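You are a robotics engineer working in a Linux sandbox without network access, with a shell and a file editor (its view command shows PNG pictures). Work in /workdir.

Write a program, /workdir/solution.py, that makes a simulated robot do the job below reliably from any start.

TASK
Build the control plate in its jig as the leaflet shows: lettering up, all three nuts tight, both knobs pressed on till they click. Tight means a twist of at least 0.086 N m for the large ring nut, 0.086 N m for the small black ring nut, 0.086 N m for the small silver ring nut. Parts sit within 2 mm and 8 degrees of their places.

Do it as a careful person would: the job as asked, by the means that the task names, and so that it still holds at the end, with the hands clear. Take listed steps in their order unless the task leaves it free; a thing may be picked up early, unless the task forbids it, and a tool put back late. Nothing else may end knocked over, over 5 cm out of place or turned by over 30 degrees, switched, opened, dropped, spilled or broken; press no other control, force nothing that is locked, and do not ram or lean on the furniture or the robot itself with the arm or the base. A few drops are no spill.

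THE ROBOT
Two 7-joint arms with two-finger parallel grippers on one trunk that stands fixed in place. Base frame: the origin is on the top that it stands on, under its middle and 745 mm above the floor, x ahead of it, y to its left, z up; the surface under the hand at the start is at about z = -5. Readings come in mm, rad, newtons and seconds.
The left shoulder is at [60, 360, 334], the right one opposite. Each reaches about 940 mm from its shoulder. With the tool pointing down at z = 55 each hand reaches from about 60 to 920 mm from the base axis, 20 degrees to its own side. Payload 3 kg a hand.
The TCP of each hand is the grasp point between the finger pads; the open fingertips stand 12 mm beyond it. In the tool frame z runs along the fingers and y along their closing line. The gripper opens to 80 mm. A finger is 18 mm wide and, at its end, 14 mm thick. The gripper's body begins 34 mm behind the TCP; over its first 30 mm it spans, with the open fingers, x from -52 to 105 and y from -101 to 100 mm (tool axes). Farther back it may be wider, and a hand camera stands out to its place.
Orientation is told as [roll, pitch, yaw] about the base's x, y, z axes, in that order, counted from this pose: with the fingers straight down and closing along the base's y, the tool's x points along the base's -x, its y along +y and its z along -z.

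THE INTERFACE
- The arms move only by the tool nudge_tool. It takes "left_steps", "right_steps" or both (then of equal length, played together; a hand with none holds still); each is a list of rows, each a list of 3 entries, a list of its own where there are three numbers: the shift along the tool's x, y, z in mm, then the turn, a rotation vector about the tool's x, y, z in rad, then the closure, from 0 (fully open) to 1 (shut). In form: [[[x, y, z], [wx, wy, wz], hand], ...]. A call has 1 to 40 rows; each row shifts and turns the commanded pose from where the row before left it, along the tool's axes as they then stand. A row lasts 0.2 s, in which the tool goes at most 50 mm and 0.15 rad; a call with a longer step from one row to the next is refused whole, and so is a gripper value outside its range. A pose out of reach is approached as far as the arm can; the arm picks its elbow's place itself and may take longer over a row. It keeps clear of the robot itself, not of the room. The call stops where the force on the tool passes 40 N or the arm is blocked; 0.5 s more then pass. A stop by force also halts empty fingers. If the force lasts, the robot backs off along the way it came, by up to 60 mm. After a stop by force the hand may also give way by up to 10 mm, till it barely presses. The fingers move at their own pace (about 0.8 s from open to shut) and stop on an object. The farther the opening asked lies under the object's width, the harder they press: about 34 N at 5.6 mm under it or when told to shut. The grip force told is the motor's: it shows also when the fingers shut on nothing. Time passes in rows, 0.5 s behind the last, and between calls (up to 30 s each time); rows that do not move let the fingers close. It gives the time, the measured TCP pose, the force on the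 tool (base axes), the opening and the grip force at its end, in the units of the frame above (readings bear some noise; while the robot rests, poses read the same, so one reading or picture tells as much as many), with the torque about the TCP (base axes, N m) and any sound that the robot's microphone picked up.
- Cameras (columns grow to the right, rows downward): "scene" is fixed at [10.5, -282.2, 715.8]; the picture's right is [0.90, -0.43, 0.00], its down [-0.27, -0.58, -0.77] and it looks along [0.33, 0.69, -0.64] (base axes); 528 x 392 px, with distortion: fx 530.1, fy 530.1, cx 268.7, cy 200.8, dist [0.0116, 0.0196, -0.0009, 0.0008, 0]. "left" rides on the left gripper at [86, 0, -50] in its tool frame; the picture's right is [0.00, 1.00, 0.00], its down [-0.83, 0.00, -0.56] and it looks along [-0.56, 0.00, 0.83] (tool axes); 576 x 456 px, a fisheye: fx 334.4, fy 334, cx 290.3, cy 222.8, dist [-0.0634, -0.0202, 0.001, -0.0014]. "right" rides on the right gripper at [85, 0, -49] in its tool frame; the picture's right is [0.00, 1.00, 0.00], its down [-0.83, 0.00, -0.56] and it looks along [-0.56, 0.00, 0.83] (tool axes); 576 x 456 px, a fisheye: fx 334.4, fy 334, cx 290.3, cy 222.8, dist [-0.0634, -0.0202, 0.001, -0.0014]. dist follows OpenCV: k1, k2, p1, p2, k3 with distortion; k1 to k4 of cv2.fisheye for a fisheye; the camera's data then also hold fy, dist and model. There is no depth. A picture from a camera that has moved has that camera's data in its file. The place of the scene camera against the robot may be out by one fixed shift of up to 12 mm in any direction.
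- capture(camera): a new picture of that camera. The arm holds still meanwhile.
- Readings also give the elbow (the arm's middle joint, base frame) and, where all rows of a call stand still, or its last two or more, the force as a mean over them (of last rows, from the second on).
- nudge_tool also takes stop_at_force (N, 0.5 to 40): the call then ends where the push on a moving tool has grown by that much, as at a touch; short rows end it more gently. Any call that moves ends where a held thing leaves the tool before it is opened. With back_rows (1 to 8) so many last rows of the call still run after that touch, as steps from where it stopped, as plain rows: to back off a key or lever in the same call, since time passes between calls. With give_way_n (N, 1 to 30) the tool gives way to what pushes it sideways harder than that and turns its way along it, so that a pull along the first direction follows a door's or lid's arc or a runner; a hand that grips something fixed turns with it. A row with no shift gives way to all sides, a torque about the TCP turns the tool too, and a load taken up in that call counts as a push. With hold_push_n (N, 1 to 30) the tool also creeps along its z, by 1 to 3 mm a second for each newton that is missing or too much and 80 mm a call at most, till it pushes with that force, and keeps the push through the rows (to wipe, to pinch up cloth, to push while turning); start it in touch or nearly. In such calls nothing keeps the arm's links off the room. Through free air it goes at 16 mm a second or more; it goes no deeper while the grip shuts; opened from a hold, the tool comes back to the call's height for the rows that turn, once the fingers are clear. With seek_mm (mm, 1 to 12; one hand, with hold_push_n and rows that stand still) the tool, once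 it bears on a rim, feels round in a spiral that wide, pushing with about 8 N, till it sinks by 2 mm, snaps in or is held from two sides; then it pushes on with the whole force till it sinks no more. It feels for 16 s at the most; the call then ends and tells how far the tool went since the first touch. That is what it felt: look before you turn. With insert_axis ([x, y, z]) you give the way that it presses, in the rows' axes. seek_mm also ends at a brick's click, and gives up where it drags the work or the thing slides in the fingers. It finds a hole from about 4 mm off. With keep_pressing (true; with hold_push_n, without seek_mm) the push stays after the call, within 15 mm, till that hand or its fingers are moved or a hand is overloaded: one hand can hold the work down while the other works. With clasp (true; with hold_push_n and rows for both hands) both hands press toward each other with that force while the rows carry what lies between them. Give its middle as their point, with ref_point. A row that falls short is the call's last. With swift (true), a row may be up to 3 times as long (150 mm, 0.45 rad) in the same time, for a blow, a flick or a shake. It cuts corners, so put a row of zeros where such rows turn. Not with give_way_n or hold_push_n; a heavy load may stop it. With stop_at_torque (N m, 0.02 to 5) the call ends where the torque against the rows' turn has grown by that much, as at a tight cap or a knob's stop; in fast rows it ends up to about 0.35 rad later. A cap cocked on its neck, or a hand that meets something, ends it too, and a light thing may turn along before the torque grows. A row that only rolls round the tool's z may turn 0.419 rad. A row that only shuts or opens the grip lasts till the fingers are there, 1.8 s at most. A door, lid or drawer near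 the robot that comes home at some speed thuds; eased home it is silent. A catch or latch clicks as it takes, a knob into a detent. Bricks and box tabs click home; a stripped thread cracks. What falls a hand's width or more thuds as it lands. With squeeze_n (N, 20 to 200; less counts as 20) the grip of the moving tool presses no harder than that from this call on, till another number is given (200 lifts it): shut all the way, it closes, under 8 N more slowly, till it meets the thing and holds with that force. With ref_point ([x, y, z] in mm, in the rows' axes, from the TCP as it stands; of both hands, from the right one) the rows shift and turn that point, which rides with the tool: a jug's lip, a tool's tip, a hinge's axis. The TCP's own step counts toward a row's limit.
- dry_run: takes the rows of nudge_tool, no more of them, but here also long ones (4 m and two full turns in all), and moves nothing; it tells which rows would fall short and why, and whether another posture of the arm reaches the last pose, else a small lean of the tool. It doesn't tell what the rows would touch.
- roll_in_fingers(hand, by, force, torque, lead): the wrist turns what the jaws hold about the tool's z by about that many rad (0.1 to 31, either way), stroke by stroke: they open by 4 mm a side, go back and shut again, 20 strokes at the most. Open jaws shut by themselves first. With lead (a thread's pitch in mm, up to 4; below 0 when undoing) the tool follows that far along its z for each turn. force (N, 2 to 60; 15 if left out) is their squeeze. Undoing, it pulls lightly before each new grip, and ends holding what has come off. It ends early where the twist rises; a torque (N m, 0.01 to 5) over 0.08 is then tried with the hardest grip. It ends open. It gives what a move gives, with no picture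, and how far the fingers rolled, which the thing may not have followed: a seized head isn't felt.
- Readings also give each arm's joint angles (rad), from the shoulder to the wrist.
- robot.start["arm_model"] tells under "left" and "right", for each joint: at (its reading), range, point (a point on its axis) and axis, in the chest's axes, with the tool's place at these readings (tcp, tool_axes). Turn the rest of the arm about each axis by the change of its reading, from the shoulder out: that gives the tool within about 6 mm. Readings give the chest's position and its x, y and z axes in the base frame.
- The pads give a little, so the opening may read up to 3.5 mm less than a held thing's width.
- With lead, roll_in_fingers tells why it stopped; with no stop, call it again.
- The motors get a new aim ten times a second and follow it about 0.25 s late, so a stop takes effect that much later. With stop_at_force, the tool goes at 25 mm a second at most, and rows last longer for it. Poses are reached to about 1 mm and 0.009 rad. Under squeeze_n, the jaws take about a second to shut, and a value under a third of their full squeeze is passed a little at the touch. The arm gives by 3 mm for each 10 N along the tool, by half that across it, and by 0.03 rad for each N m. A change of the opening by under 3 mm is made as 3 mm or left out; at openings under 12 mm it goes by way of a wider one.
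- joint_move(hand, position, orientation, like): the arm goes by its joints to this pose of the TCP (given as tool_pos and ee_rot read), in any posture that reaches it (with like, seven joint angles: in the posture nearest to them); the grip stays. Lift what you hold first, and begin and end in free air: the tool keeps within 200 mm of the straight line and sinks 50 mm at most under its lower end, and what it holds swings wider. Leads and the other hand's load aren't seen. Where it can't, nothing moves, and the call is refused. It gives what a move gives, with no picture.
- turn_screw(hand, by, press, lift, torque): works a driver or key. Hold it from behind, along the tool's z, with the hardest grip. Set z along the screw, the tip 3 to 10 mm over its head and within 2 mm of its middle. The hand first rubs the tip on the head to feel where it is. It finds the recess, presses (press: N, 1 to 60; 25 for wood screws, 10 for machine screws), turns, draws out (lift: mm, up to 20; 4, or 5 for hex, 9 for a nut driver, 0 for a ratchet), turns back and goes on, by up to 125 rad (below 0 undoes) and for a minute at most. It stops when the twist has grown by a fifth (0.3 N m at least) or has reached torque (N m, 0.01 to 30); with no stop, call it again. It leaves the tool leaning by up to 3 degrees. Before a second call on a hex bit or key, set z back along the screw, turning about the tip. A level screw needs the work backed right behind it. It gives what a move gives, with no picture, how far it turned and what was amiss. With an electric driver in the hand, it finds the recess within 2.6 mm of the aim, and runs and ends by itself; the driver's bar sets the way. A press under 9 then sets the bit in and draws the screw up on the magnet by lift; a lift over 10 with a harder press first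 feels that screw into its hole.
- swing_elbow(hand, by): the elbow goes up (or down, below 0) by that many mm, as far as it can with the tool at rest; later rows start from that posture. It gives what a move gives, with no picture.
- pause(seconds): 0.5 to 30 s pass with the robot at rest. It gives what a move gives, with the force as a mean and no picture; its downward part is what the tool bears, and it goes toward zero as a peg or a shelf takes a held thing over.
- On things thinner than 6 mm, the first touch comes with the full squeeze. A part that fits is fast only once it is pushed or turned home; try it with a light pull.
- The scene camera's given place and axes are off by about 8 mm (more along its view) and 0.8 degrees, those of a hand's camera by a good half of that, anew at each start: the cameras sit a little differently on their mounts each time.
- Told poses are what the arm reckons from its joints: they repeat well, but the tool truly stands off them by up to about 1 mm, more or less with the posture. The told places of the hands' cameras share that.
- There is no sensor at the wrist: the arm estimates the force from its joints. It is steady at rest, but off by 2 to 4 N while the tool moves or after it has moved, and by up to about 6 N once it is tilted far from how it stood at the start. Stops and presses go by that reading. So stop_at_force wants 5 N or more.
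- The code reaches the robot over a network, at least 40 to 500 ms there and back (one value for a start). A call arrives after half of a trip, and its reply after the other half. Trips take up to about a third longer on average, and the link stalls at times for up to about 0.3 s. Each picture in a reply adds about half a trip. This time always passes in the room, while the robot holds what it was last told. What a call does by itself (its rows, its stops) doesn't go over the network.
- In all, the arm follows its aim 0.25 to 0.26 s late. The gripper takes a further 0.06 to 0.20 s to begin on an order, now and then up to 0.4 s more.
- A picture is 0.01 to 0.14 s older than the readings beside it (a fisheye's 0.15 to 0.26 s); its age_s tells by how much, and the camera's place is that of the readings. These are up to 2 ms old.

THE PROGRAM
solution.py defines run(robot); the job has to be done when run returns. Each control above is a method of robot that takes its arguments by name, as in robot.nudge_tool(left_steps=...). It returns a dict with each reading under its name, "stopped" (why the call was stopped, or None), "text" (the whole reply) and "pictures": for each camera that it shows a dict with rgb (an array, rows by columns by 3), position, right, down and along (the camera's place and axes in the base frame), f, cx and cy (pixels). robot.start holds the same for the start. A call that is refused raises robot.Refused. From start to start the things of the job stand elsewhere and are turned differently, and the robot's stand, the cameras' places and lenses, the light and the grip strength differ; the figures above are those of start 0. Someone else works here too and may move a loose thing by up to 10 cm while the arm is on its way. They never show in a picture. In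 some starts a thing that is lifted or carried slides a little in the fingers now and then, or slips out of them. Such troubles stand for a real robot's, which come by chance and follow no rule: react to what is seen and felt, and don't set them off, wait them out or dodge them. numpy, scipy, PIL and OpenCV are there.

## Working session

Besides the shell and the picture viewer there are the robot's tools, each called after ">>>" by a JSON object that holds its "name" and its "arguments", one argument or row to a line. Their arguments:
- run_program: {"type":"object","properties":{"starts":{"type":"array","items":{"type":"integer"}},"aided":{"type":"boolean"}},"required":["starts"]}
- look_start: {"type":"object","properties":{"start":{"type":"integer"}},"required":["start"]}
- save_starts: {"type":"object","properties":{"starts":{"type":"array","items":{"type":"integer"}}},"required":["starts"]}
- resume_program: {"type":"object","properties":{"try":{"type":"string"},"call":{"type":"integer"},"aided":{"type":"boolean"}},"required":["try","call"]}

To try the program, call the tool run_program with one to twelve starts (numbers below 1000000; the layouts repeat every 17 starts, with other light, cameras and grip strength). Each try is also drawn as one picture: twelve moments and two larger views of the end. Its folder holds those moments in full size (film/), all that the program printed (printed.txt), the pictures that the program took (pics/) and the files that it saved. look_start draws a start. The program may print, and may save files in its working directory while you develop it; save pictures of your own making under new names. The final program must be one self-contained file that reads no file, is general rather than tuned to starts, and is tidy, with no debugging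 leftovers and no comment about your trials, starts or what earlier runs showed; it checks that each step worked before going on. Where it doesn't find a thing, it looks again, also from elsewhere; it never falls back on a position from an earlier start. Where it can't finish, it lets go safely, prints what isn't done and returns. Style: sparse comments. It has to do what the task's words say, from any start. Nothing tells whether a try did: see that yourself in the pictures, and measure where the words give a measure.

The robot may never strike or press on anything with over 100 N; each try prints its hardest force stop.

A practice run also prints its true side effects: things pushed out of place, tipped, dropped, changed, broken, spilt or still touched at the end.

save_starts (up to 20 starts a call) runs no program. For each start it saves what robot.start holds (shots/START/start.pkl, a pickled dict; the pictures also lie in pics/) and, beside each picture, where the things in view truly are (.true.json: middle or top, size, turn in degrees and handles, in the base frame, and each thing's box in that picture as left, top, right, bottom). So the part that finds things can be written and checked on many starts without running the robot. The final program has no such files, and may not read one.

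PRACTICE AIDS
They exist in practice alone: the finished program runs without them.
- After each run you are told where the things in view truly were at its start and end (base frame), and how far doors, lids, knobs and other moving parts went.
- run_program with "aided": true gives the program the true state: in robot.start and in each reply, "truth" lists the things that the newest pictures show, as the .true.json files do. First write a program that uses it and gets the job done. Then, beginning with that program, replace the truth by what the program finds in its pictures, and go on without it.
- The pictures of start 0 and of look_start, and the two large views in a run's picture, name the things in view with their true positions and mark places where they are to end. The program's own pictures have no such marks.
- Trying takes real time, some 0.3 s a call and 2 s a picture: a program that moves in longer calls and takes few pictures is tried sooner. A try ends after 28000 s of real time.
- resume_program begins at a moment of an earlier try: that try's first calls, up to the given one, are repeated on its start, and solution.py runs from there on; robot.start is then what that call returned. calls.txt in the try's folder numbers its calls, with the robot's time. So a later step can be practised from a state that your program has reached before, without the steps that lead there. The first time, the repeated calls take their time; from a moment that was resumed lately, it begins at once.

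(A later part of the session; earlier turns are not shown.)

View /workdir/tmp/scene_b.png

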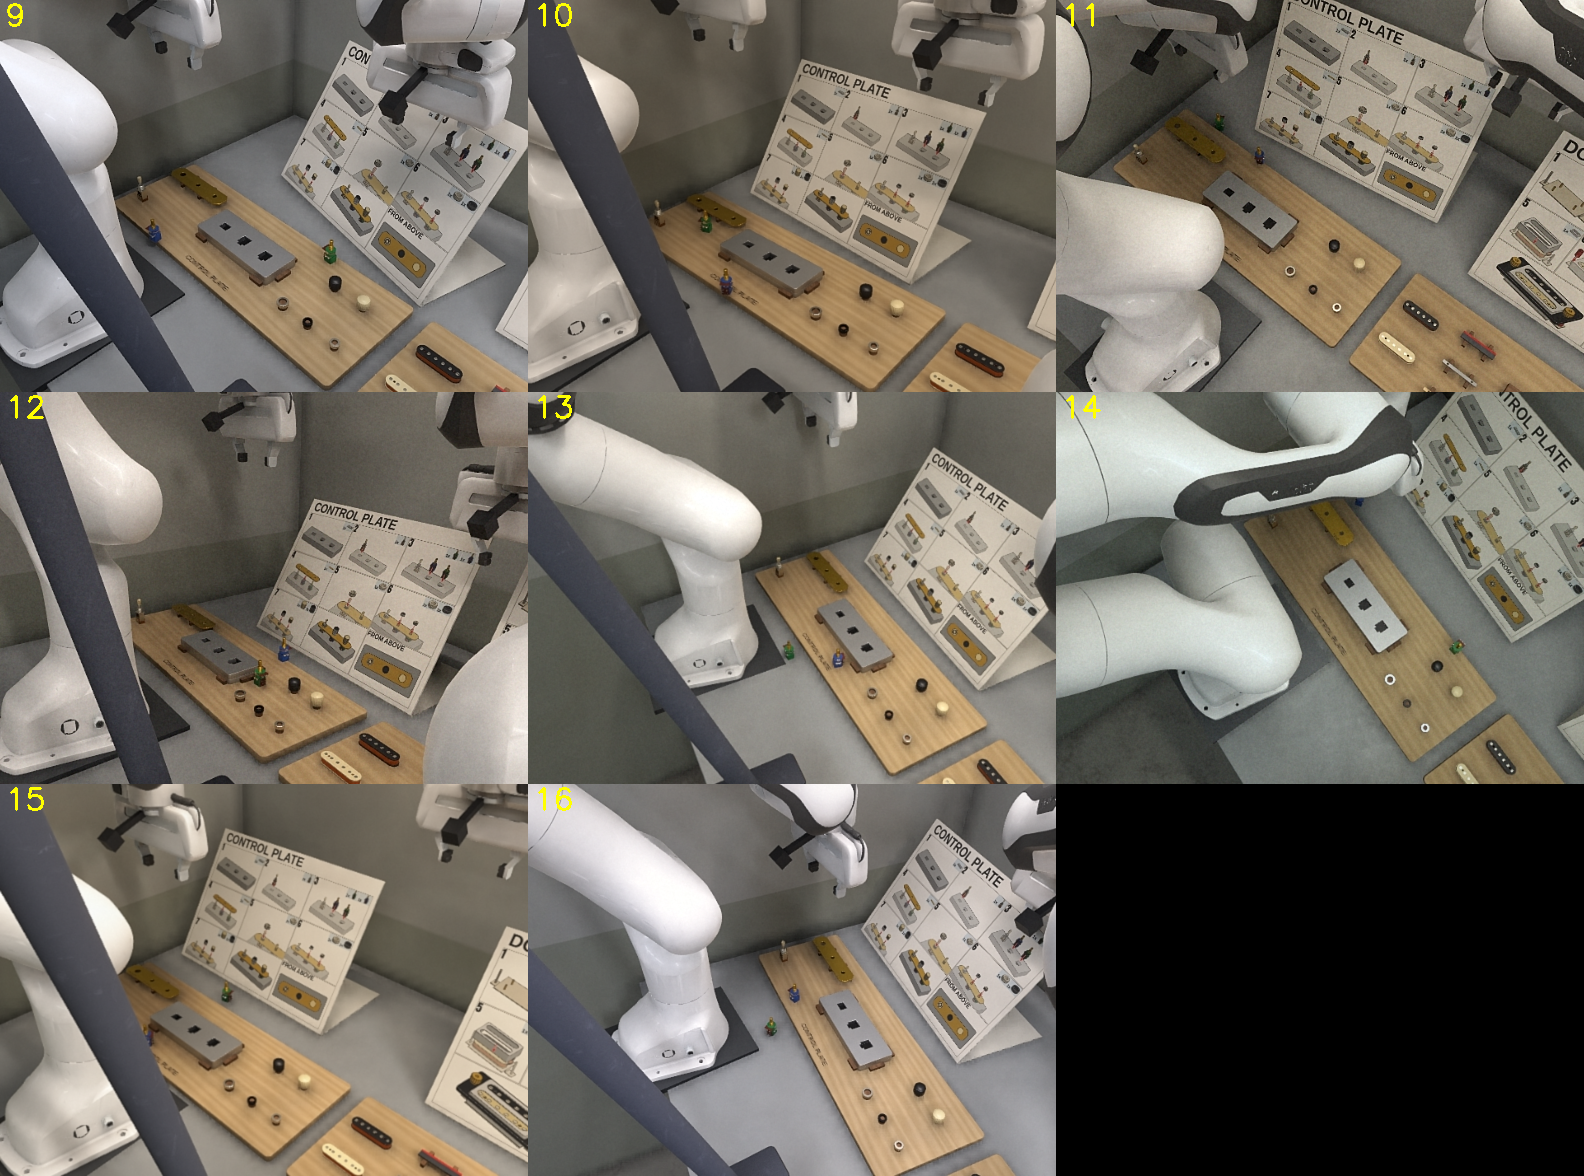

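```bash
mkdir -p /workdir/dev; cd /workdir; cat > dev/base.py <<'EOF'
import numpy as np, cv2, pickle
from scipy.spatial.transform import Rotation as Rot
R0=np.diag([-1.,1.,-1.])
def rz(a): return Rot.from_rotvec([0,0,a]).as_matrix()
def ry(a): return Rot.from_rotvec([0,a,0]).as_matrix()
def rx(a): return Rot.from_rotvec([a,0,0]).as_matrix()
class Arm:
    def __init__(s,robot,side):
        s.r=robot; s.side=side; s.last=robot.start; s.grip=1-robot.start[side+'_opening']/80; s.n=0
    def get(s,k): return np.array(s.last[s.side+'_'+k],float)
    @property
    def p(s): return s.get('tool_pos')
    @property
    def R(s): return Rot.from_euler('xyz',s.get('ee_rot')).as_matrix()@R0
    def rows(s,poses,step=45,turn=0.14):
        p,R=s.p,s.R; rows=[]
        for q,Q in poses:
            q=np.array(q,float)
            w=Rot.from_matrix(R.T@Q).as_rotvec()
            n=max(1,int(np.ceil(max(np.linalg.norm(q-p)/step,np.linalg.norm(w)/turn))))
            d=(q-p)/n; D=Rot.from_rotvec(w/n).as_matrix()
            for i in range(n):
                rows.append([(R.T@d).tolist(),(w/n).tolist(),s.grip]); R=R@D
            p=q
        return rows
    def play(s,rows,**k):
        for i in range(0,len(rows),40):
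            s.last=s.r.nudge_tool(**{s.side+'_steps':rows[i:i+40]},**k)
            if s.last['stopped']: print('STOP',s.last['stopped']); break
        return s.last
    def go(s,p,R=None,step=45,**k):
        if R is None: R=s.R
        r=s.play(s.rows([(p,R)],step),**k)
        print(s.side,'go',np.round(p,1),'err',np.round(s.p-p,2),np.round(Rot.from_matrix(s.R@R.T).as_rotvec(),3),'F',s.get('ft_force'),'q',s.get('joint angles'),'t',r['time_s'])
        return r
    def jaws(s,w,**k):
        s.grip=1-w/80
        r=s.play([[[0,0,0],[0,0,0],s.grip]],**k); print('jaws',w,s.get('opening'),s.get('finger_force'),s.get('ft_force')); return r
    def snap(s,name,cam=None):
        cam=cam or s.side
        r=s.r.capture(camera=cam)
        pickle.dump(r,open(name+'.pkl','wb'))
        return r
EOF
cat > dev/e1.py <<'EOF'
def run(robot):
    L=Arm(robot,'left')
    T={t['name']:t for t in robot.start['truth']}
    lf=T['control plate leaflet']; a=np.radians(lf['yaw']+90); c=np.array(lf['centre'])
    A=rz(a)
    R=A@ry(-0.45)@R0
    for i,(u,h) in enumerate([(130,200),(0,200),(-130,200),(-130,130),(0,130),(130,130),(130,60),(0,60),(-130,60)]):
        tgt=np.array([c[0],c[1],-5])+A@np.array([-96+h*0.5,u,h])
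        along=R@np.array([-.56,0,.83])
        cam=tgt-along*150
        p=cam-R@np.array([86,0,-50])
        r=L.go(p,R)
        if i==0: print(r['text'],r.keys(),r['pictures'].keys())
        r=L.snap(f'leaf{i}')
        if i==0: print(r['text'],r.keys(),r['truth'])
    L.go([400,300,200],R0)
EOF
cat dev/base.py dev/e1.py > solution.py
```

```text
(no output)
```

>>> {"name": "run_program", "arguments": {
  "starts": [0],
  "aided": true
}}

```text
start 0: the program ran to its end; ended at 18 s after 19 calls; force stops 0; side effects: none; picture: runs/002_start0/film.png
truly, at the start (base frame, mm): toggle switch middle [275.0, 622.0, 35.0], turned -94.0 degrees; blue volume pot middle [218.0, 367.0, 31.0], turned -11.0 degrees; green tone pot middle [311.0, 605.0, 31.0], turned 22.0 degrees; brass control plate middle [372.0, 570.0, 17.0], turned -94.0 degrees; large ring nut middle [254.0, 238.0, 19.0], turned -94.0 degrees; small black ring nut middle [251.0, 186.0, 19.0], turned -94.0 degrees; black dome knob middle [337.0, 202.0, 25.0], turned -94.0 degrees; small silver ring nut middle [247.0, 134.0, 19.0], turned -94.0 degrees; cream dome knob middle [333.0, 146.0, 25.0], turned -94.0 degrees; control plate leaflet middle [582.0, 290.0, 128.0], turned -85.0 degrees; alloy jig middle [308.0, 375.0, 19.0], turned -94.0 degrees; double-coil pickup leaflet middle [522.0, -231.0, 128.0], turned -94.0 degrees; control plate work board middle [308.0, 375.0, 9.0], turned -94.0 degrees; black bobbin middle [319.0, 13.0, 15.0], turned -94.0 degrees; bar magnet middle [330.0, -88.0, 18.0], turned -94.0 degrees
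truly, at the end (base frame, mm): toggle switch middle [275.0, 622.0, 35.0], turned -94.0 degrees; blue volume pot middle [218.0, 367.0, 31.0], turned -11.0 degrees; green tone pot middle [311.0, 605.0, 31.0], turned 22.0 degrees; brass control plate middle [372.0, 570.0, 17.0], turned -94.0 degrees; large ring nut middle [254.0, 238.0, 19.0], turned -94.0 degrees; small black ring nut middle [251.0, 186.0, 19.0], turned -94.0 degrees; black dome knob middle [337.0, 202.0, 25.0], turned -94.0 degrees; small silver ring nut middle [247.0, 134.0, 19.0], turned -94.0 degrees; cream dome knob middle [333.0, 146.0, 25.0], turned -94.0 degrees; control plate leaflet middle [582.0, 290.0, 128.0], turned -85.0 degrees; alloy jig middle [308.0, 375.0, 19.0], turned -94.0 degrees; control plate work board middle [308.0, 375.0, 9.0], turned -94.0 degrees; double-coil pickup leaflet middle [522.0, -231.0, 128.0], turned -94.0 degrees; black bobbin middle [319.0, 13.0, 15.0], turned -94.0 degrees; cream bobbin middle [249.0, 18.0, 15.0], turned -94.0 degrees
tre': [337.0, 202.0, 25.0], 'size': [20.0, 19.0, 18.0], 'yaw': -94.0, 'tilt': 0, 'foot_top_z': [16.0, 34.0]}, {'name': 'small silver ring nut', 'centre': [247.0, 134.0, 19.0], 'size': [15.0, 14.0, 6.0], 'yaw': -94.0, 'tilt': 0, 'foot_top_z': [16.0, 22.0]}, {'name': 'cream dome knob', 'centre': [333.0, 146.0, 25.0], 'size': [20.0, 19.0, 18.0], 'yaw': -94.0, 'tilt': 0, 'foot_top_z': [16.0, 34.0]}, {'name': 'control plate leaflet', 'centre': [582.0, 290.0, 128.0], 'size': [420.0, 193.0, 265.0], 'yaw': -85.0, 'tilt': 0, 'foot_top_z': [-5.0, 260.0]}, {'name': 'alloy jig', 'centre': [308.0, 375.0, 19.0], 'size': [180.0, 70.0, 19.0], 'yaw': -94.0, 'tilt': 0, 'foot_top_z': [9.0, 28.0]}, {'name': 'double-coil pickup leaflet', 'centre':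 [522.0, -231.0, 128.0], 'size': [420.0, 193.0, 265.0], 'yaw': -94.0, 'tilt': 0, 'foot_top_z': [-5.0, 260.0]}, {'name': 'control plate work board', 'centre': [308.0, 375.0, 9.0], 'size': [560.0, 200.0, 28.0], 'yaw': -94.0, 'tilt': 0, 'foot_top_z': [-5.0, 23.0]}, {'name': 'black bobbin', 'centre': [319.0, 13.0, 15.0], 'size': [67.0, 18.0, 12.0], 'yaw': -94.0, 'tilt': 0, 'foot_top_z': [9.0, 21.0]}]
left go [555.5 287.7 263. ] err [-0.8   0.22  0.05] [-0.001 -0.005 -0.002] F [0.8 0.7 0.4] q [ 0.161 -0.173 -0.04   2.623 -0.377  0.26   0.548] t 3.4
left go [566.8 158.2 263. ] err [-0.33  0.02 -0.85] [0.004 0.003 0.001] F [-0.8  0.1  1.1] q [ 0.209 -0.038  0.168  2.435 -0.529  0.389  0.92 ] t 5.0
left go [532.  155.1 193. ] err [-0.16 -0.33  0.25] [ 0.001 -0.009  0.002] F [-1.2  0.4  0.7] q [ 0.199  0.047  0.157  2.52  -0.913  0.25   1.299] t 6.2
left go [520.6 284.6 193. ] err [1.47 0.07 0.35] [-0.001  0.007 -0.001] F [-0.3 -0.6  0.5] q [ 0.058 -0.061 -0.003  2.702 -0.791  0.086  0.916] t 8.4
left go [509.3 414.1 193. ] err [-0.2  -0.64 -0.15] [-0.002  0.005 -0.002] F [-0.9 -0.2  1.4] q [ 0.255 -0.11  -0.447  2.81  -0.279 -0.01   0.164] t 10.0
left go [474.4 411.1 123. ] err [ 0.77  0.81 -0.75] [-0.002 -0.002  0.001] F [ 0.2 -0.2  1.3] q [ 0.281  0.126 -0.506  2.887 -0.365 -0.325  0.255] t 11.3
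left go [485.8 281.6 123. ] err [-0.46  1.42 -0.25] [-0.002 -0.002  0.001] F [-0.3  0.   0.5] q [ 0.906  0.166 -0.559  2.834  0.421 -0.264  0.031] t 13.5
left go [497.1 152.1 123. ] err [ 0.61 -0.58 -0.35] [ 0.    -0.     0.002] F [-0.5  0.4  1.6] q [ 1.569  0.41  -0.871  2.601  0.813 -0.045  0.061] t 14.9
left go [400 300 200] err [ 0.7 -0.2  0.4] [ 0.004 -0.003  0.   ] F [-1.5  0.1  1.1] q [ 2.452  0.625 -2.164  2.824  0.707  0.833 -0.332] t 17.6
```

```bash
cd /workdir; ls runs/002_start0 runs/002_start0/pics; head -c 2500 runs/002_start0/printed.txt; cat runs/002_start0/calls.txt | head -5; python3 -c "
import pickle,numpy as np,cv2
ims=[pickle.load(open(f'runs/002_start0/leaf{i}.pkl','rb'))['pictures']['left']['rgb'][::-1,::-1,::-1] for i in [0,1,2,5,4,3,6,7,8]]
cv2.imwrite('tmp/a.png',np.vstack([np.hstack(ims[i:i+3]) for i in (0,3,6)]))
"
```

```text
runs/002_start0:
calls.txt
film
film.png
leaf0.pkl
leaf1.pkl
leaf2.pkl
leaf3.pkl
leaf4.pkl
leaf5.pkl
leaf6.pkl
leaf7.pkl
leaf8.pkl
pics
printed.txt
solution.py

runs/002_start0/pics:
000_left.json
000_left.png
000_right.json
000_right.png
000_scene.json
000_scene.png
002_left.json
002_left.png
004_left.json
004_left.png
006_left.json
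006_left.png
009_left.json
009_left.png
011_left.json
011_left.png
013_left.json
013_left.png
016_left.json
016_left.png
018_left.json
018_left.png
020_left.json
020_left.png
left go [544.2 417.2 263. ] err [ 0.43 -0.39 -0.55] [-0.001  0.006  0.002] F [-1.3  0.3  1.3] q [ 0.199 -0.218 -0.349  2.672 -0.192  0.236  0.106] t 1.8
time_s: 1.8
left_tool_pos: [544.6, 416.8, 262.4]
left_ee_rot: [0.0, -0.444, 0.089]
left_ft_force: [-1.3, 0.3, 1.3]
left_ft_torque: [-0.06, 0.1, 0.1]
left_opening: 80.0
left_finger_force: 0.0
left_joint angles: [0.199, -0.218, -0.349, 2.672, -0.192, 0.236, 0.106]
left_elbow: [73.0, 386.1, 658.9]
right_tool_pos: [647.5, 24.7, 275.7]
right_ee_rot: [0.002, 0.002, -0.002]
right_ft_force: [0.3, 0.1, -0.3]
right_ft_torque: [0.0, -0.02, -0.07]
right_opening: 80.0
right_finger_force: 0.1
right_joint angles: [0.515, 0.529, 0.08, 1.468, -0.042, 1.148, 0.606]
right_elbow: [256.9, -240.9, 565.0]
left joints allow a turn about the tool's z of: [4.363, -2.967]
chest position: [0.0, -0.1, 333.9]
chest axes: [[1.0, 0.0, 0.0], [0.0, 1.0, 0.0], [0.0, 0.0, 1.0]] dict_keys(['stopped', 'text', 'time_s', 'left_tool_pos', 'left_ee_rot', 'left_ft_force', 'left_ft_torque', 'left_opening', 'left_finger_force', 'left_joint angles', 'left_elbow', 'right_tool_pos', 'right_ee_rot', 'right_ft_force', 'right_ft_torque', 'right_opening', 'right_finger_force', 'right_joint angles', 'right_elbow', "left joints allow a turn about the tool's z of", 'chest position', 'chest axes', 'truth', 'pictures']) dict_keys([])
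taken dict_keys(['stopped', 'text', 'taken', 'truth', 'pictures']) [{'name': 'toggle switch', 'centre': [275.0, 622.0, 35.0], 'size': [17.0, 13.0, 52.0], 'yaw': -94.0, 'tilt': 0, 'foot_top_z': [9.0, 62.0]}, {'name': 'blue volume pot', 'centre': [218.0, 367.0, 31.0], 'size': [18.0, 24.0, 44.0], 'yaw': -11.0, 'tilt': 0, 'foot_top_z': [9.0, 54.0]}, {'name': 'green tone pot', 'centre': [311.0, 605.0, 31.0], 'size': [18.0, 24.0, 44.0], 'yaw': 22.0, 'tilt': 0, 'foot_top_z': [9.0, 54.0]}, {'name': 'brass control plate', 'centre': [372.0, 570.0, 17.0], 'size': [156.0, 36.0, 2.0], 'yaw': -94.0, 'tilt': 0, 'foot_top_z': [16.0, 18.0]}, {'name': 'large ring nut', 'centre': [254.0, 238.0, 19.0], 'size': [19.0, 18.0, 6.0], 'yaw': -94.0, 'tilt': 0, 'foot_top_z': [16.0, 22.0]}, {'name': 'small black ring nut', 'centre': [251.0, 186.0, 19.0], 'size': [15.0, 14.0, 6.0], 'yaw': -94.0, 'tilt': 0, 'foot_top_z': [16.0, 22.0]}, {'name': 'black dome knob', 'centre': [337.0, 202.0, 25.0], 'size': [20.0, 19.0, 18.0], 'yaw': -94.0, 'tilt': 0, 'foot_top_z': [16.0, 34.0]}, {'name': 'small silver ring nut', 'centre': [247.0, 134.0, 19.0], 'size': [15.0, 14.0, 6.1 1.8 s nudge_tool
2 1.9 s capture
3 3.4 s nudge_tool
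4 3.5 s capture
5 5.0 s nudge_tool
```

View /workdir/tmp/a.png

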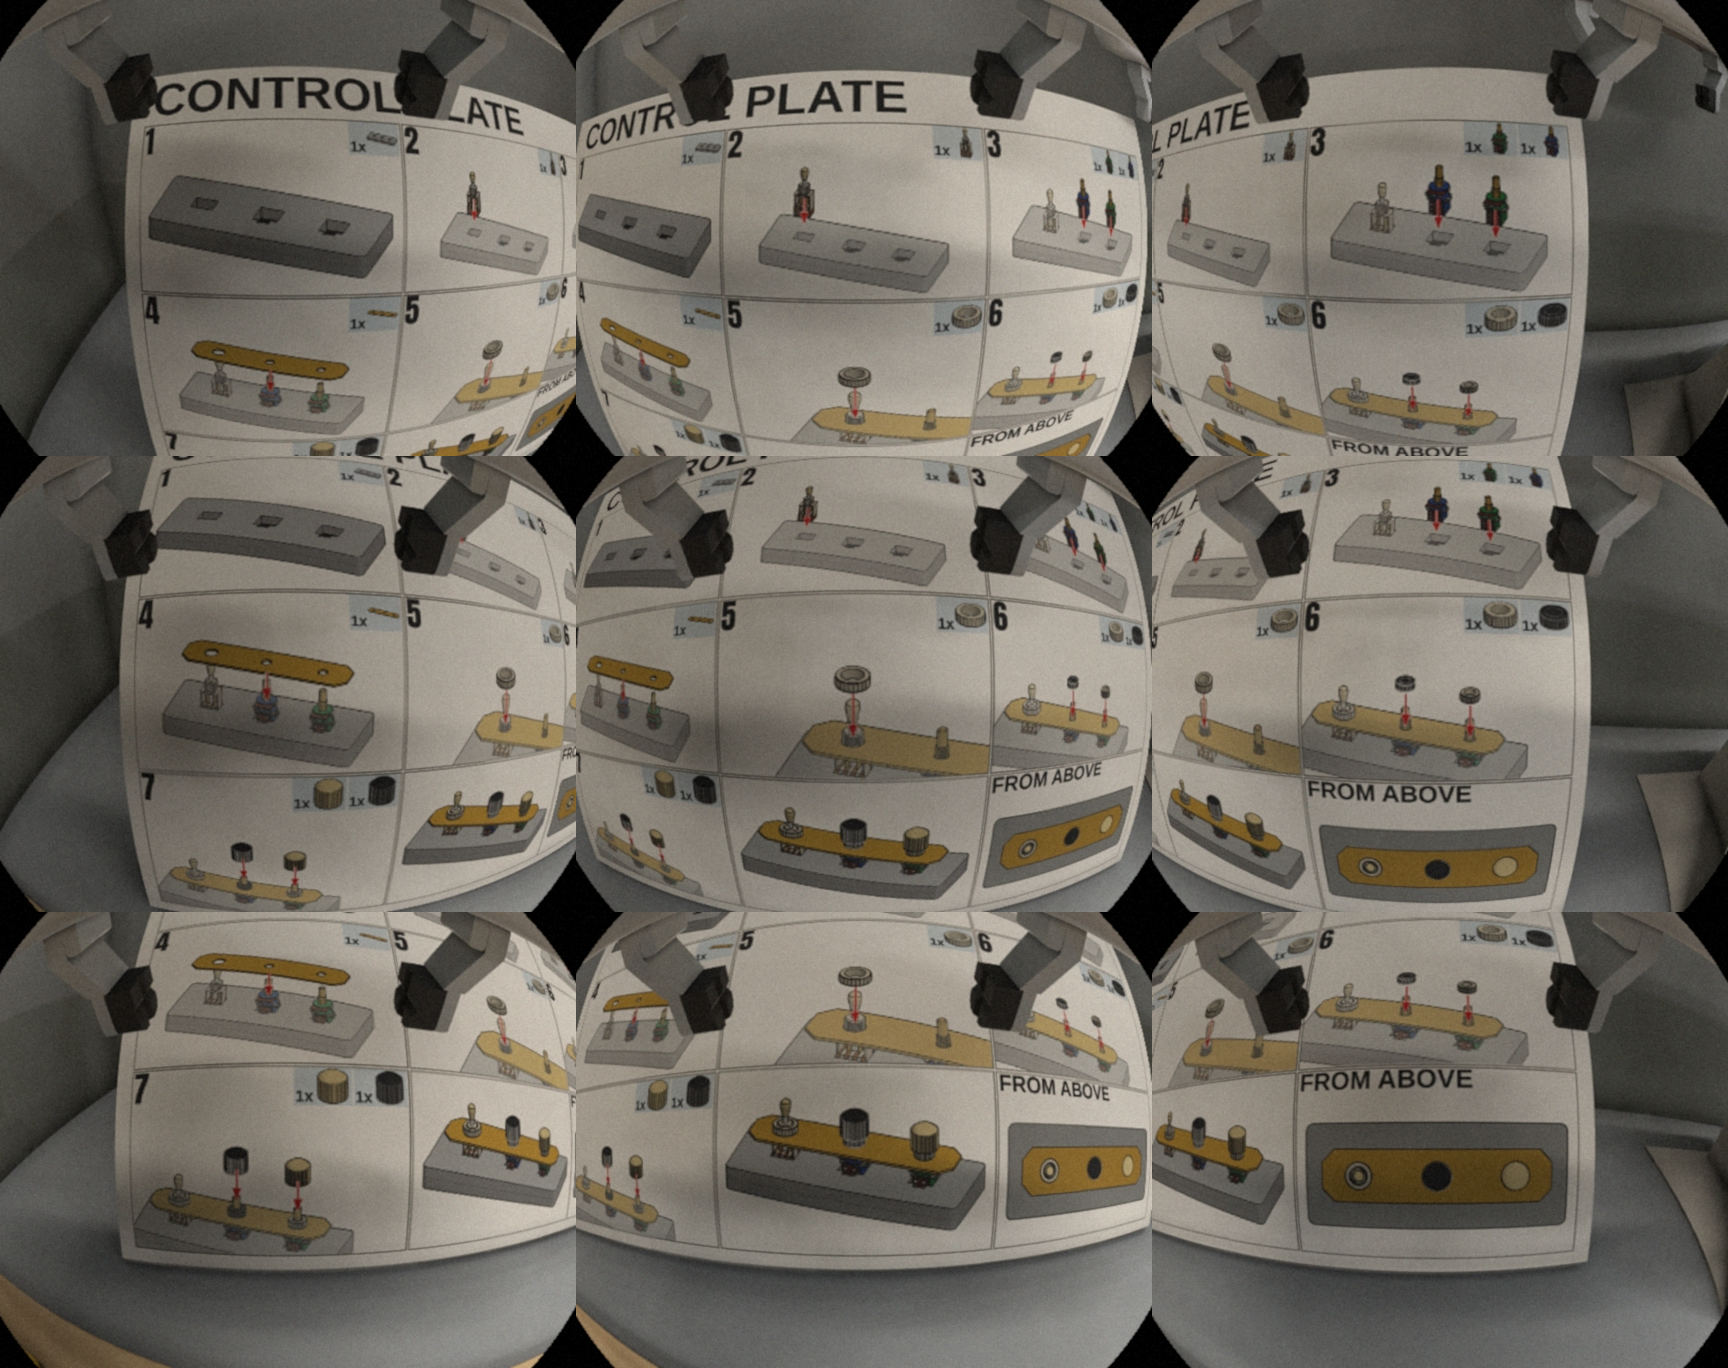

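```bash
cd /workdir; cat > dev/kin.py <<'EOF'
import numpy as np
from scipy.spatial.transform import Rotation as Rot
class Kin:
    def __init__(s,start,side):
        m=start['arm_model'][side]; C=np.array(start['chest axes']).T; c=np.array(start['chest position'])
        s.q0=np.array(m['at']); s.lim=np.array(m['range'])
        s.pt=np.array(m['point'])@C.T+c; ax=np.array(m['axis'])@C.T; s.ax=ax/np.linalg.norm(ax,axis=1)[:,None]
        s.tcp=C@np.array(m['tcp'])+c; s.R=C@np.array(m['tool_axes']).T
        s.K=[np.array([[0,-a[2],a[1]],[a[2],0,-a[0]],[-a[1],a[0],0]]) for a in s.ax]; s.K2=[k@k for k in s.K]
    def fk(s,q):
        R=np.eye(3); t=np.zeros(3); P=[];A=[]
        for i in range(7):
            P.append(R@s.pt[i]+t); A.append(R@s.ax[i])
            d=q[i]-s.q0[i]; M=np.eye(3)+np.sin(d)*s.K[i]+(1-np.cos(d))*s.K2[i]
            t=t+R@(s.pt[i]-M@s.pt[i]); R=R@M
        return R@s.tcp+t,R@s.R,np.array(P),np.array(A)
    def ik(s,p,R,q,it=60,margin=0.0):
        q=np.array(q,float)
        for i in range(it):
            x,X,P,A=s.fk(q)
            e=np.r_[(p-x)/300,Rot.from_matrix(R@X.T).as_rotvec()]
            if np.linalg.norm(e)<1e-4: return q,True
            J=np.vstack([np.cross(A,x-P).T/300,A.T])
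            free=np.ones(7)
            for k in range(3):
                Jf=J*free
                dq=Jf.T@np.linalg.solve(Jf@Jf.T+1e-3*np.eye(6),e)
                bad=((q<=s.lim[:,0]+margin+1e-9)&(dq<0))|((q>=s.lim[:,1]-margin-1e-9)&(dq>0))
                if not bad.any(): break
                free[bad]=0
            dq*=min(1,0.4/np.abs(dq).max())
            q=np.clip(q+dq,s.lim[:,0]+margin,s.lim[:,1]-margin)
        return q,False
EOF
cd dev; python3 -c "
from kin import *
from base import *
import pickle
np.set_printoptions(precision=2,suppress=True,linewidth=150)
st=pickle.load(open('../shots/0/start.pkl','rb'))
K=Kin(st,'left')
print(K.fk(np.zeros(7)))
print(K.fk([2.452,0.625,-2.164,2.824,0.707,0.833,-0.332]))
for q4 in [2.8,2.9,3.0,3.037]:
    P=K.fk([0,0,0,q4,0,0,0])[2]; print(q4,np.linalg.norm(P[4]-P[0]))
rng=np.random.default_rng(0)
for r in [300,260,220,180,150]:
    print('r',r)
    S=[]
    for k in range(60):
        q,ok=K.ik(np.array([60+r,360,50]),R0,rng.uniform(K.lim[:,0],K.lim[:,1]))
        if ok: S.append(q)
    S.sort(key=lambda q:-K.fk(q)[2][3][2])
    for q in S[::max(1,len(S)//8)]:
        P=K.fk(q)[2]; print('  ',q,'elbow',P[3],'wrist',P[4])
"

```

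```text
(array([ -28.09,  359.87, 1241.02]), array([[ 1.,  0., -0.],
       [-0.,  1., -0.],
       [ 0.,  0.,  1.]]), array([[  60.  ,  359.9 ,  333.9 ],
       [  60.  ,  359.9 ,  333.9 ],
       [  60.05,  359.91,  649.94],
       [ 142.5 ,  359.9 ,  649.96],
       [  59.92,  359.87, 1033.97],
       [  59.92,  359.87, 1033.97],
       [ -28.14,  359.96, 1141.02]]), array([[ 0.,  0., -1.],
       [ 0.,  1.,  0.],
       [-0., -0., -1.],
       [ 0.,  1.,  0.],
       [ 0.,  0., -1.],
       [ 0.,  1.,  0.],
       [ 0.,  0., -1.]]))
(array([400.86, 299.33, 200.56]), array([[-1.,  0.,  0.],
       [ 0.,  1.,  0.],
       [-0.,  0., -1.]]), array([[ 60.  , 359.9 , 333.9 ],
       [ 60.  , 359.9 , 333.9 ],
       [-82.69, 242.23, 590.17],
       [-10.37, 213.26, 617.15],
       [316.69, 269.76, 407.09],
       [316.69, 269.76, 407.09],
       [400.43, 298.98, 300.55]]), array([[ 0.  ,  0.  , -1.  ],
       [ 0.64, -0.77,  0.  ],
       [ 0.45,  0.37, -0.81],
       [ 0.16,  0.86,  0.49],
       [-0.7 , -0.24,  0.67],
       [-0.33,  0.95,  0.  ],
       [-0.  , -0.  ,  1.  ]]))
2.8 289.51565881331214
2.9 257.2387259641166
3.0 224.656843227095
3.037 212.5716353434453
r 300
   [ 0.26  0.12 -0.14  2.98  0.41  0.04 -0.29] elbow [178.62 340.36 637.62] wrist [275.72 334.82 257.06]
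   [ 2.58 -0.14 -2.79  2.95 -0.73  0.07  0.52] elbow [178.55 400.45 635.54] wrist [283.64 403.8  257.08]
   [-1.93 -0.27  2.24  2.88  1.2   0.23 -0.86] elbow [167.81 255.87 624.14] wrist [302.4  293.55 257.06]
   [ 0.17  0.38 -0.24  2.47 -2.85 -0.31 -3.48] elbow [252.15 347.52 597.76] wrist [443.1  389.34 257.06]
   [ 0.26  0.39 -0.37  2.49 -2.7  -0.32 -3.65] elbow [251.66 340.31 597.68] wrist [437.03 402.84 257.07]
   [ 1.72  0.82 -1.27  2.85  1.58  0.77 -1.01] elbow [100.12 103.63 532.42] wrist [313.04 285.65 257.07]
   [ 1.13 -1.7  -1.89  2.88 -1.91  1.61  0.88] elbow [ -2.3  673.76 268.32] wrist [303.69 427.73 257.07]
   [ 2.02  1.73 -1.25  2.88  1.92  1.64 -0.87] elbow [ -4.42  48.67 258.57] wrist [303.29 292.78 257.07]
r 260
   [ 0.38  0.1  -0.1   3.04  0.94  0.01 -0.66] elbow [167.58 325.73 640.42] wrist [250.72 305.83 257.05]
   [-2.08 -0.16  2.44  2.99  1.25  0.11 -0.89] elbow [161.53 288.63 636.06] wrist [264.75 291.59 257.08]
   [ 1.55  0.34 -1.13  2.96  1.46  0.31 -1.01] elbow [137.16 222.68 620.1 ] wrist [273.36 285.45 257.06]
   [ 0.21  0.31 -0.33  2.61 -2.73 -0.25 -3.65] elbow [233.67 350.21 610.38] wrist [397.03 402.84 257.07]
   [ 0.15  0.31 -0.23  2.6  -2.85 -0.25 -3.5 ] elbow [234.35 353.46 610.05] wrist [402.52 390.96 257.06]
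   [-1.34 -0.66  1.86  2.95  1.61  0.63 -1.03] elbow [ 88.7  134.86 568.9 ] wrist [274.81 284.56 257.07]
   [-1.11 -1.28  1.86  2.97  1.81  1.24 -0.94] elbow [ -5.42  47.12 401.59] wrist [268.49 288.73 257.07]
   [ 2.15  1.61 -1.21  2.99  1.94  1.56 -0.86] elbow [-46.92  54.08 292.31] wrist [262.46 293.5  257.06]
   [-0.97 -1.68  1.96  3.    1.97  1.62 -0.83] elbow [-54.06  60.57 270.01] wrist [260.98 294.81 257.06]
   [ 2.19  1.7  -1.17  3.    1.98  1.64 -0.83] elbow [-56.57  63.42 261.79] wrist [260.41 295.33 257.06]
r 220
   [ 2.44 -0.27 -2.11  2.96  1.75 -0.24 -1.44] elbow [201.65 386.42 627.02] wrist [268.73 272.77 257.06]
   [-0.71  0.27  1.04  2.96  1.74 -0.24 -1.43] elbow [201.82 387.64 626.84] wrist [267.97 272.88 257.06]
   [-0.36  0.24  0.64  2.83  2.26 -0.18 -2.  ] elbow [208.03 363.69 625.05] wrist [317.16 280.24 257.07]
   [ 0.33  0.24 -0.59  2.82 -2.32 -0.18  2.08] elbow [209.11 357.31 624.51] wrist [322.67 437.14 257.07]
   [ 0.33  0.24 -0.59  2.82 -2.32 -0.18  2.08] elbow [209.11 357.34 624.51] wrist [322.67 437.14 257.06]
   [-2.81 -0.24  2.55  2.82 -2.32 -0.18  2.08] elbow [209.09 357.32 624.5 ] wrist [322.67 437.14 257.06]
   [ 0.15  0.25 -0.28  2.74 -2.76 -0.18 -3.65] elbow [215.7  359.99 621.05] wrist [357.03 402.83 257.07]
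   [ 0.14  0.25 -0.28  2.74 -2.76 -0.18 -3.64] elbow [215.78 360.03 621.01] wrist [357.39 402.19 257.06]
   [ 0.13  0.25 -0.24  2.73 -2.81 -0.18 -3.57] elbow [216.24 360.07 620.76] wrist [359.94 397.12 257.08]
   [ 0.12  0.25 -0.24  2.73 -2.82 -0.18 -3.57] elbow [216.29 360.11 620.73] wrist [360.18 396.59 257.07]
   [ 2.14 -0.51 -1.88  2.98  1.55 -0.49 -1.34] elbow [220.87 467.02 597.21] wrist [259.63 274.45 257.07]
r 180
   [-0.29  0.1  -0.16  3.04 -2.   -0.02  1.54] elbow [163.54 405.05 640.39] wrist [237.53 448.1  257.04]
   [-0.29  0.1  -0.16  3.04 -2.   -0.02  1.54] elbow [163.54 405.05 640.39] wrist [237.53 448.1  257.04]
   [-0.29  0.1  -0.16  3.04 -2.   -0.02  1.54] elbow [163.54 405.05 640.39] wrist [237.53 448.1  257.04]
   [-0.29  0.1  -0.16  3.04 -2.   -0.02  1.54] elbow [163.54 405.06 640.39] wrist [237.53 448.1  257.04]
   [ 0.29  0.1   0.16  3.04  2.   -0.02 -1.54] elbow [163.64 314.98 640.39] wrist [237.72 272.07 257.04]
   [ 0.29  0.1   0.16  3.04  2.   -0.02 -1.54] elbow [163.64 314.96 640.39] wrist [237.72 272.07 257.04]
   [ 0.29  0.1   0.16  3.04  2.   -0.02 -1.54] elbow [163.64 314.96 640.39] wrist [237.72 272.07 257.04]
   [ 0.29  0.1   0.16  3.04  2.   -0.02 -1.54] elbow [163.64 314.96 640.39] wrist [237.72 272.07 257.04]
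   [ 0.01  0.13  0.4   3.    2.13 -0.06 -1.73] elbow [174.77 327.11 637.96] wrist [254.25 273.2  257.09]
   [ 0.06  0.18 -0.22  2.86 -2.79 -0.11 -3.65] elbow [197.87 369.53 629.87] wrist [317.03 402.84 257.07]
   [ 0.06  0.18 -0.22  2.86 -2.79 -0.11 -3.65] elbow [197.87 369.54 629.86] wrist [317.03 402.84 257.07]
   [ 0.06  0.18 -0.21  2.85 -2.79 -0.11 -3.64] elbow [197.96 369.42 629.83] wrist [317.34 402.28 257.06]
r 150
   [-0.35  0.1  -0.08  3.04 -2.35 -0.01  1.92] elbow [163.56 404.73 640.43] wrist [240.04 442.88 257.05]
   [ 0.35  0.1   0.08  3.04  2.35 -0.01 -1.92] elbow [163.68 315.33 640.43] wrist [240.25 277.38 257.05]
   [ 0.35  0.1   0.08  3.04  2.35 -0.01 -1.92] elbow [163.68 315.33 640.43] wrist [240.25 277.38 257.05]
   [ 0.21  0.11  0.17  3.01  2.44 -0.03 -2.07] elbow [170.03 322.46 639.17] wrist [251.93 282.64 257.08]
   [ 0.21  0.11  0.17  3.01  2.44 -0.03 -2.07] elbow [170.22 322.65 639.13] wrist [252.3  282.84 257.08]
   [ 0.11  0.12  0.2   2.98  2.58 -0.05 -2.28] elbow [177.06 331.11 637.49] wrist [267.22 293.13 257.08]
   [-0.04  0.14 -0.15  2.94 -2.82 -0.06 -3.65] elbow [184.67 376.37 635.37] wrist [287.03 402.84 257.07]
   [-0.04  0.14 -0.15  2.94 -2.82 -0.06 -3.65] elbow [184.67 376.37 635.37] wrist [287.03 402.84 257.07]
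   [-0.03  0.14 -0.13  2.94 -2.86 -0.07 -3.58] elbow [185.67 374.03 635.07] wrist [289.87 397.27 257.07]/workdir/dev/kin.py:31: RuntimeWarning: divide by zero encountered in scalar divide
  dq*=min(1,0.4/np.abs(dq).max())
```

View /workdir/runs/002_start0/film.png

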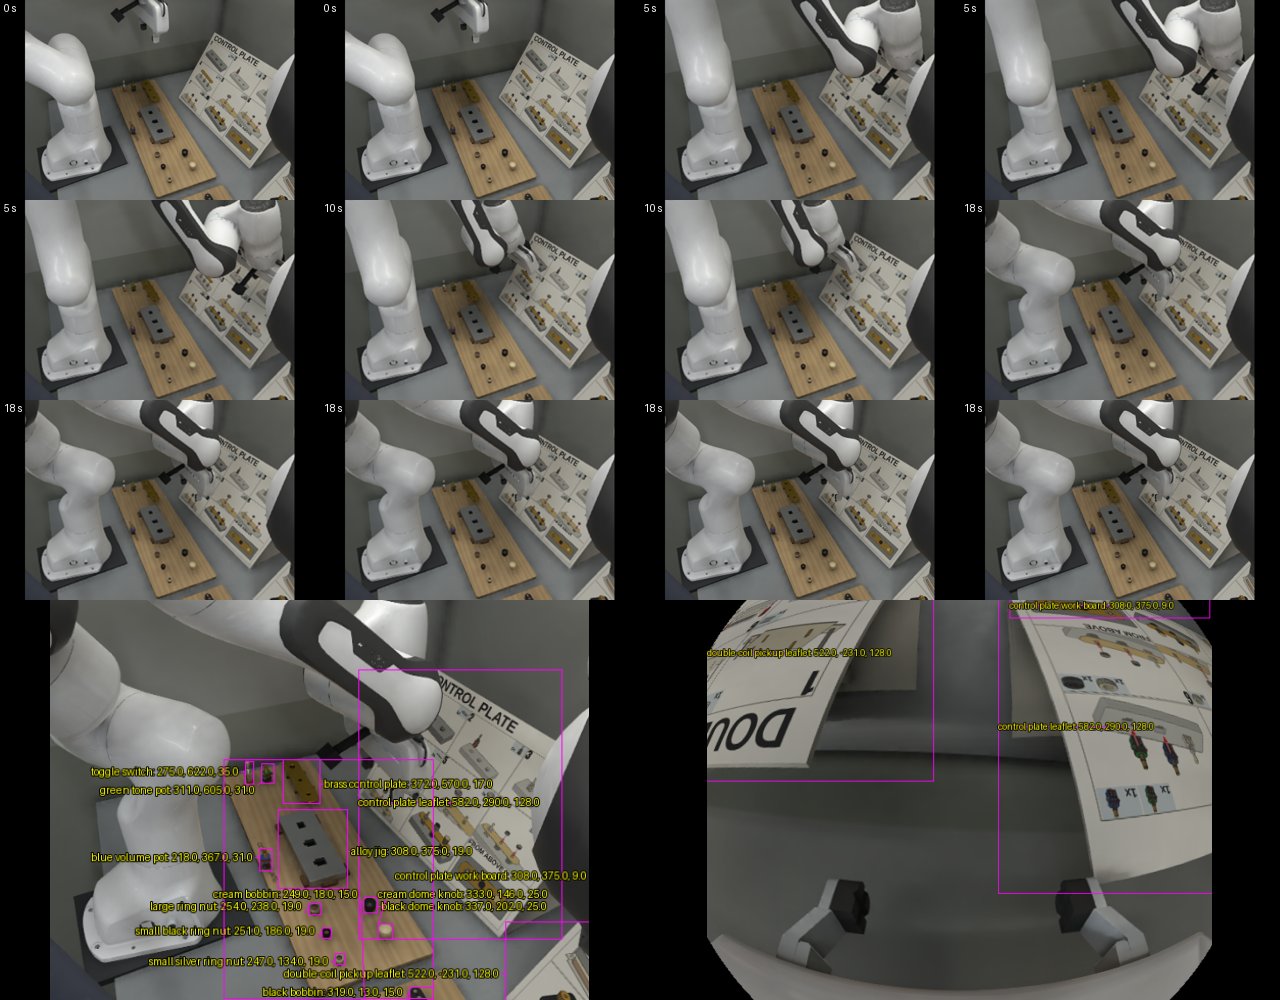

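```bash
cd /workdir; cat > dev/e2.py <<'EOF'
def run(robot):
    np.set_printoptions(precision=3,suppress=True,linewidth=200)
    L=Arm(robot,'left')
    T={t['name']:t for t in robot.start['truth']}
    def Y(a): return rz(np.radians(a))@R0
    def at(n,dz,yaw,name,off=(0,0)):
        c=np.array(T[n]['centre'])+[off[0],off[1],dz]
        rows=L.rows([(c,Y(yaw))])
        d=robot.dry_run(left_steps=rows[:40]); print({k:v for k,v in d.items() if k not in('truth','text')})
        L.go(c,Y(yaw)); L.snap(name)
    at('alloy jig',200,90,'top90')
    at('alloy jig',200,175,'top180')
    at('alloy jig',100,175,'jig180h')
    at('alloy jig',45,175,'jig180')
    at('alloy jig',65,90,'jig90')
    at('blue volume pot',45,90,'blue90',(0,-20))
    at('blue volume pot',45,170,'blue170',(20,0))
    at('blue volume pot',15,170,'blue170l',(20,0))
    at('blue volume pot',60,170,'blue170h',(20,0))
    at('large ring nut',70,90,'x')
    at('large ring nut',20,90,'lrn',(0,-10))
    at('small black ring nut',20,90,'sbn',(0,-10))
    at('small silver ring nut',20,90,'ssn',(0,-10))
    at('cream dome knob',40,90,'x')
    at('cream dome knob',25,0,'ck',(-20,0))
    at('black dome knob',25,0,'bk',(-20,0))
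    at('black dome knob',80,0,'x',(-20,0))
    at('brass control plate',90,0,'plateh',(-20,0))
    at('brass control plate',60,0,'plate',(-10,0))
    at('toggle switch',50,0,'sw0',(-10,0))
    at('toggle switch',50,90,'sw90',(0,-10))
    at('toggle switch',50,175,'sw180',(10,0))
    L.snap('sc','scene')
EOF
cat dev/base.py dev/e2.py > solution.py
```

```text
(no output)
```

>>> {"name": "run_program", "arguments": {
  "starts": [0],
  "aided": true
}}

```text
start 0: the program ran to its end; ended at 28 s after 67 calls; force stops 0; side effects: none; picture: runs/003_start0/film.png
truly, at the start (base frame, mm): toggle switch middle [275.0, 622.0, 35.0], turned -94.0 degrees; blue volume pot middle [218.0, 367.0, 31.0], turned -11.0 degrees; green tone pot middle [311.0, 605.0, 31.0], turned 22.0 degrees; brass control plate middle [372.0, 570.0, 17.0], turned -94.0 degrees; large ring nut middle [254.0, 238.0, 19.0], turned -94.0 degrees; small black ring nut middle [251.0, 186.0, 19.0], turned -94.0 degrees; black dome knob middle [337.0, 202.0, 25.0], turned -94.0 degrees; small silver ring nut middle [247.0, 134.0, 19.0], turned -94.0 degrees; cream dome knob middle [333.0, 146.0, 25.0], turned -94.0 degrees; control plate leaflet middle [582.0, 290.0, 128.0], turned -85.0 degrees; alloy jig middle [308.0, 375.0, 19.0], turned -94.0 degrees; double-coil pickup leaflet middle [522.0, -231.0, 128.0], turned -94.0 degrees; control plate work board middle [308.0, 375.0, 9.0], turned -94.0 degrees; black bobbin middle [319.0, 13.0, 15.0], turned -94.0 degrees; bar magnet middle [330.0, -88.0, 18.0], turned -94.0 degrees
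truly, at the end (base frame, mm): toggle switch middle [275.0, 622.0, 35.0], turned -94.0 degrees; blue volume pot middle [218.0, 367.0, 31.0], turned -11.0 degrees; green tone pot middle [311.0, 605.0, 31.0], turned 22.0 degrees; brass control plate middle [372.0, 570.0, 17.0], turned -94.0 degrees; large ring nut middle [254.0, 238.0, 19.0], turned -94.0 degrees; small black ring nut middle [251.0, 186.0, 19.0], turned -94.0 degrees; black dome knob middle [337.0, 202.0, 25.0], turned -94.0 degrees; small silver ring nut middle [247.0, 134.0, 19.0], turned -94.0 degrees; cream dome knob middle [333.0, 146.0, 25.0], turned -94.0 degrees; alloy jig middle [308.0, 375.0, 19.0], turned -94.0 degrees; control plate work board middle [308.0, 375.0, 9.0], turned -94.0 degrees; control plate leaflet middle [582.0, 290.0, 128.0], turned -85.0 degrees; double-coil pickup leaflet middle [522.0, -231.0, 128.0], turned -94.0 degrees; black bobbin middle [319.0, 13.0, 15.0], turned -94.0 degrees; cream bobbin middle [249.0, 18.0, 15.0], turned -94.0 degrees
ot's body; short by 23.0 mm and 0.14 rad; another posture of the arm reaches the last pose)", 'pictures': {}}
left go [317. 202.  50.] err [ -8.3 176.8 181.4] [-0.002  0.002  1.441] F [-1.4 -0.3  1.5] q [-0.813 -1.229  0.883  3.032  0.859  1.304  0.716] t 20.6
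{'stopped': None, 'left hand would fall short': "row 1, 2 (row 1: the arm would meet the robot's body; short by 20.0 mm and 0.14 rad; another posture of the arm reaches the last pose)", 'pictures': {}}
left go [317. 202. 105.] err [ -8.3 176.8 126.4] [-0.002  0.002  1.441] F [-1.4 -0.3  1.5] q [-0.813 -1.229  0.883  3.032  0.859  1.304  0.716] t 21.8
{'stopped': None, 'left hand would fall short': "row 1, 2, 3, 4, 5, 6, 7, 8, 9, 10, 11 (row 1: the arm would meet the robot's body; short by 21.0 mm and 0.14 rad; another posture of the arm reaches the last pose)", 'pictures': {}}
left go [352. 570. 107.] err [ -43.3 -191.2  124.4] [-0.002  0.002  1.441] F [-1.4 -0.3  1.5] q [-0.813 -1.229  0.883  3.032  0.859  1.304  0.716] t 22.9
{'stopped': None, 'left hand would fall short': "row 1, 2, 3, 4, 5, 6, 7, 8, 9, 10, 11 (row 1: the arm would meet the robot's body; short by 23.0 mm and 0.14 rad; another posture of the arm reaches the last pose)", 'pictures': {}}
left go [362. 570.  77.] err [ -53.3 -191.2  154.4] [-0.002  0.002  1.441] F [-1.3 -0.3  1.4] q [-0.813 -1.229  0.883  3.032  0.859  1.304  0.716] t 24.1
{'stopped': None, 'left hand would fall short': "row 1, 2, 3, 4, 5, 6, 7, 8, 9, 10, 11 (row 1: the arm would meet the robot's body; short by 26.0 mm and 0.14 rad; another posture of the arm reaches the last pose)", 'pictures': {}}
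left go [265. 622.  85.] err [  43.7 -243.2  146.4] [-0.002  0.002  1.441] F [-1.4 -0.3  1.5] q [-0.813 -1.229  0.883  3.032  0.859  1.304  0.716] t 25.2
{'stopped': None, 'left hand would fall short': "row 1, 2, 3, 4, 5, 6, 7 (row 1: the arm would meet the robot's body; short by 40.0 mm and 0.017 rad; another posture of the arm reaches the last pose)", 'pictures': {}}
left go [275. 612.  85.] err [  33.7 -233.2  146.4] [-0.003  0.    -0.13 ] F [-1.4 -0.3  1.4] q [-0.813 -1.229  0.883  3.032  0.859  1.304  0.716] t 26.4
{'stopped': None, 'left hand would fall short': "row 1, 2, 3 (row 1: the arm would meet the robot's body; short by 24.0 mm and 0.14 rad; another posture of the arm reaches the last pose)", 'pictures': {}}
left go [285. 622.  85.] err [  23.7 -243.2  146.4] [-0.003 -0.002 -1.613] F [-1.3 -0.2  1.5] q [-0.813 -1.229  0.883  3.032  0.859  1.304  0.716] t 27.5
```

```bash
cd /workdir; head -12 runs/003_start0/printed.txt | cut -c1-330
```

```text
{'stopped': None, 'left hand would fall short': "row 12 (row 12: the arm would meet the robot's body; short by 12.0 mm and 0.14 rad; no clear posture reaches the last pose from here; it does with the tool turned by [0.0, -0.262, 0.0] rad about the base axes)", 'pictures': {}}
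left go [308. 375. 219.] err [ 0.7  3.9 12.4] [-0.001  0.    -0.136] F [-0.4  0.1  1.8] q [-0.813 -1.229  0.883  3.032  0.859  1.302  0.709] t 3.3
{'stopped': None, 'left hand would fall short': "row 1, 2, 3, 4, 5, 6, 7, 8, 9, 10, 11, 12 (row 1: the arm would meet the robot's body; short by 1.0 mm and 0.122 rad; another posture of the arm reaches the last pose)", 'pictures': {}}
left go [308. 375. 219.] err [ 0.7  3.8 12.4] [-0.003 -0.002 -1.611] F [-1.3 -0.2  1.5] q [-0.815 -1.229  0.883  3.032  0.859  1.304  0.716] t 4.5
{'stopped': None, 'left hand would fall short': "row 1, 2, 3, 4, 5, 6, 7, 8, 9, 10, 11, 12 (row 1: the arm would meet the robot's body; short by 9.0 mm and 0.14 rad; another posture of the arm reaches the last pose)", 'pictures': {}}
left go [308. 375. 119.] err [  0.7   3.8 112.4] [-0.003 -0.002 -1.613] F [-1.3 -0.2  1.4] q [-0.813 -1.229  0.883  3.032  0.859  1.304  0.716] t 5.6
{'stopped': None, 'left hand would fall short': "row 1, 2, 3, 4, 5, 6, 7, 8, 9, 10, 11, 12 (row 1: the arm would meet the robot's body; short by 14.0 mm and 0.14 rad; another posture of the arm reaches the last pose)", 'pictures': {}}
left go [308. 375.  64.] err [  0.7   3.8 167.4] [-0.003 -0.002 -1.613] F [-1.3 -0.1  1.5] q [-0.813 -1.229  0.883  3.032  0.859  1.304  0.716] t 6.8
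{'stopped': None, 'left hand would fall short': "row 1, 2, 3, 4 (row 1: the arm would meet the robot's body; short by 37.0 mm and 0.035 rad; another posture of the arm reaches the last pose)", 'pictures': {}}
left go [308. 375.  84.] err [  0.7   3.8 147.4] [-0.003  0.    -0.13 ] F [-1.3 -0.3  1.4] q [-0.813 -1.229  0.883  3.032  0.859  1.304  0.716] t 7.9
{'stopped': None, 'left hand would fall short': "row 1, 2, 3, 4, 5 (row 1: the arm would meet the robot's body; short by 37.0 mm and 0.017 rad; no clear posture reaches the last pose from here)", 'pictures': {}}
left go [218. 347.  76.] err [ 90.7  31.8 155.4] [-0.003  0.    -0.13 ] F [-1.3 -0.3  1.5] q [-0.813 -1.229  0.883  3.032  0.859  1.304  0.716] t 9.1
```

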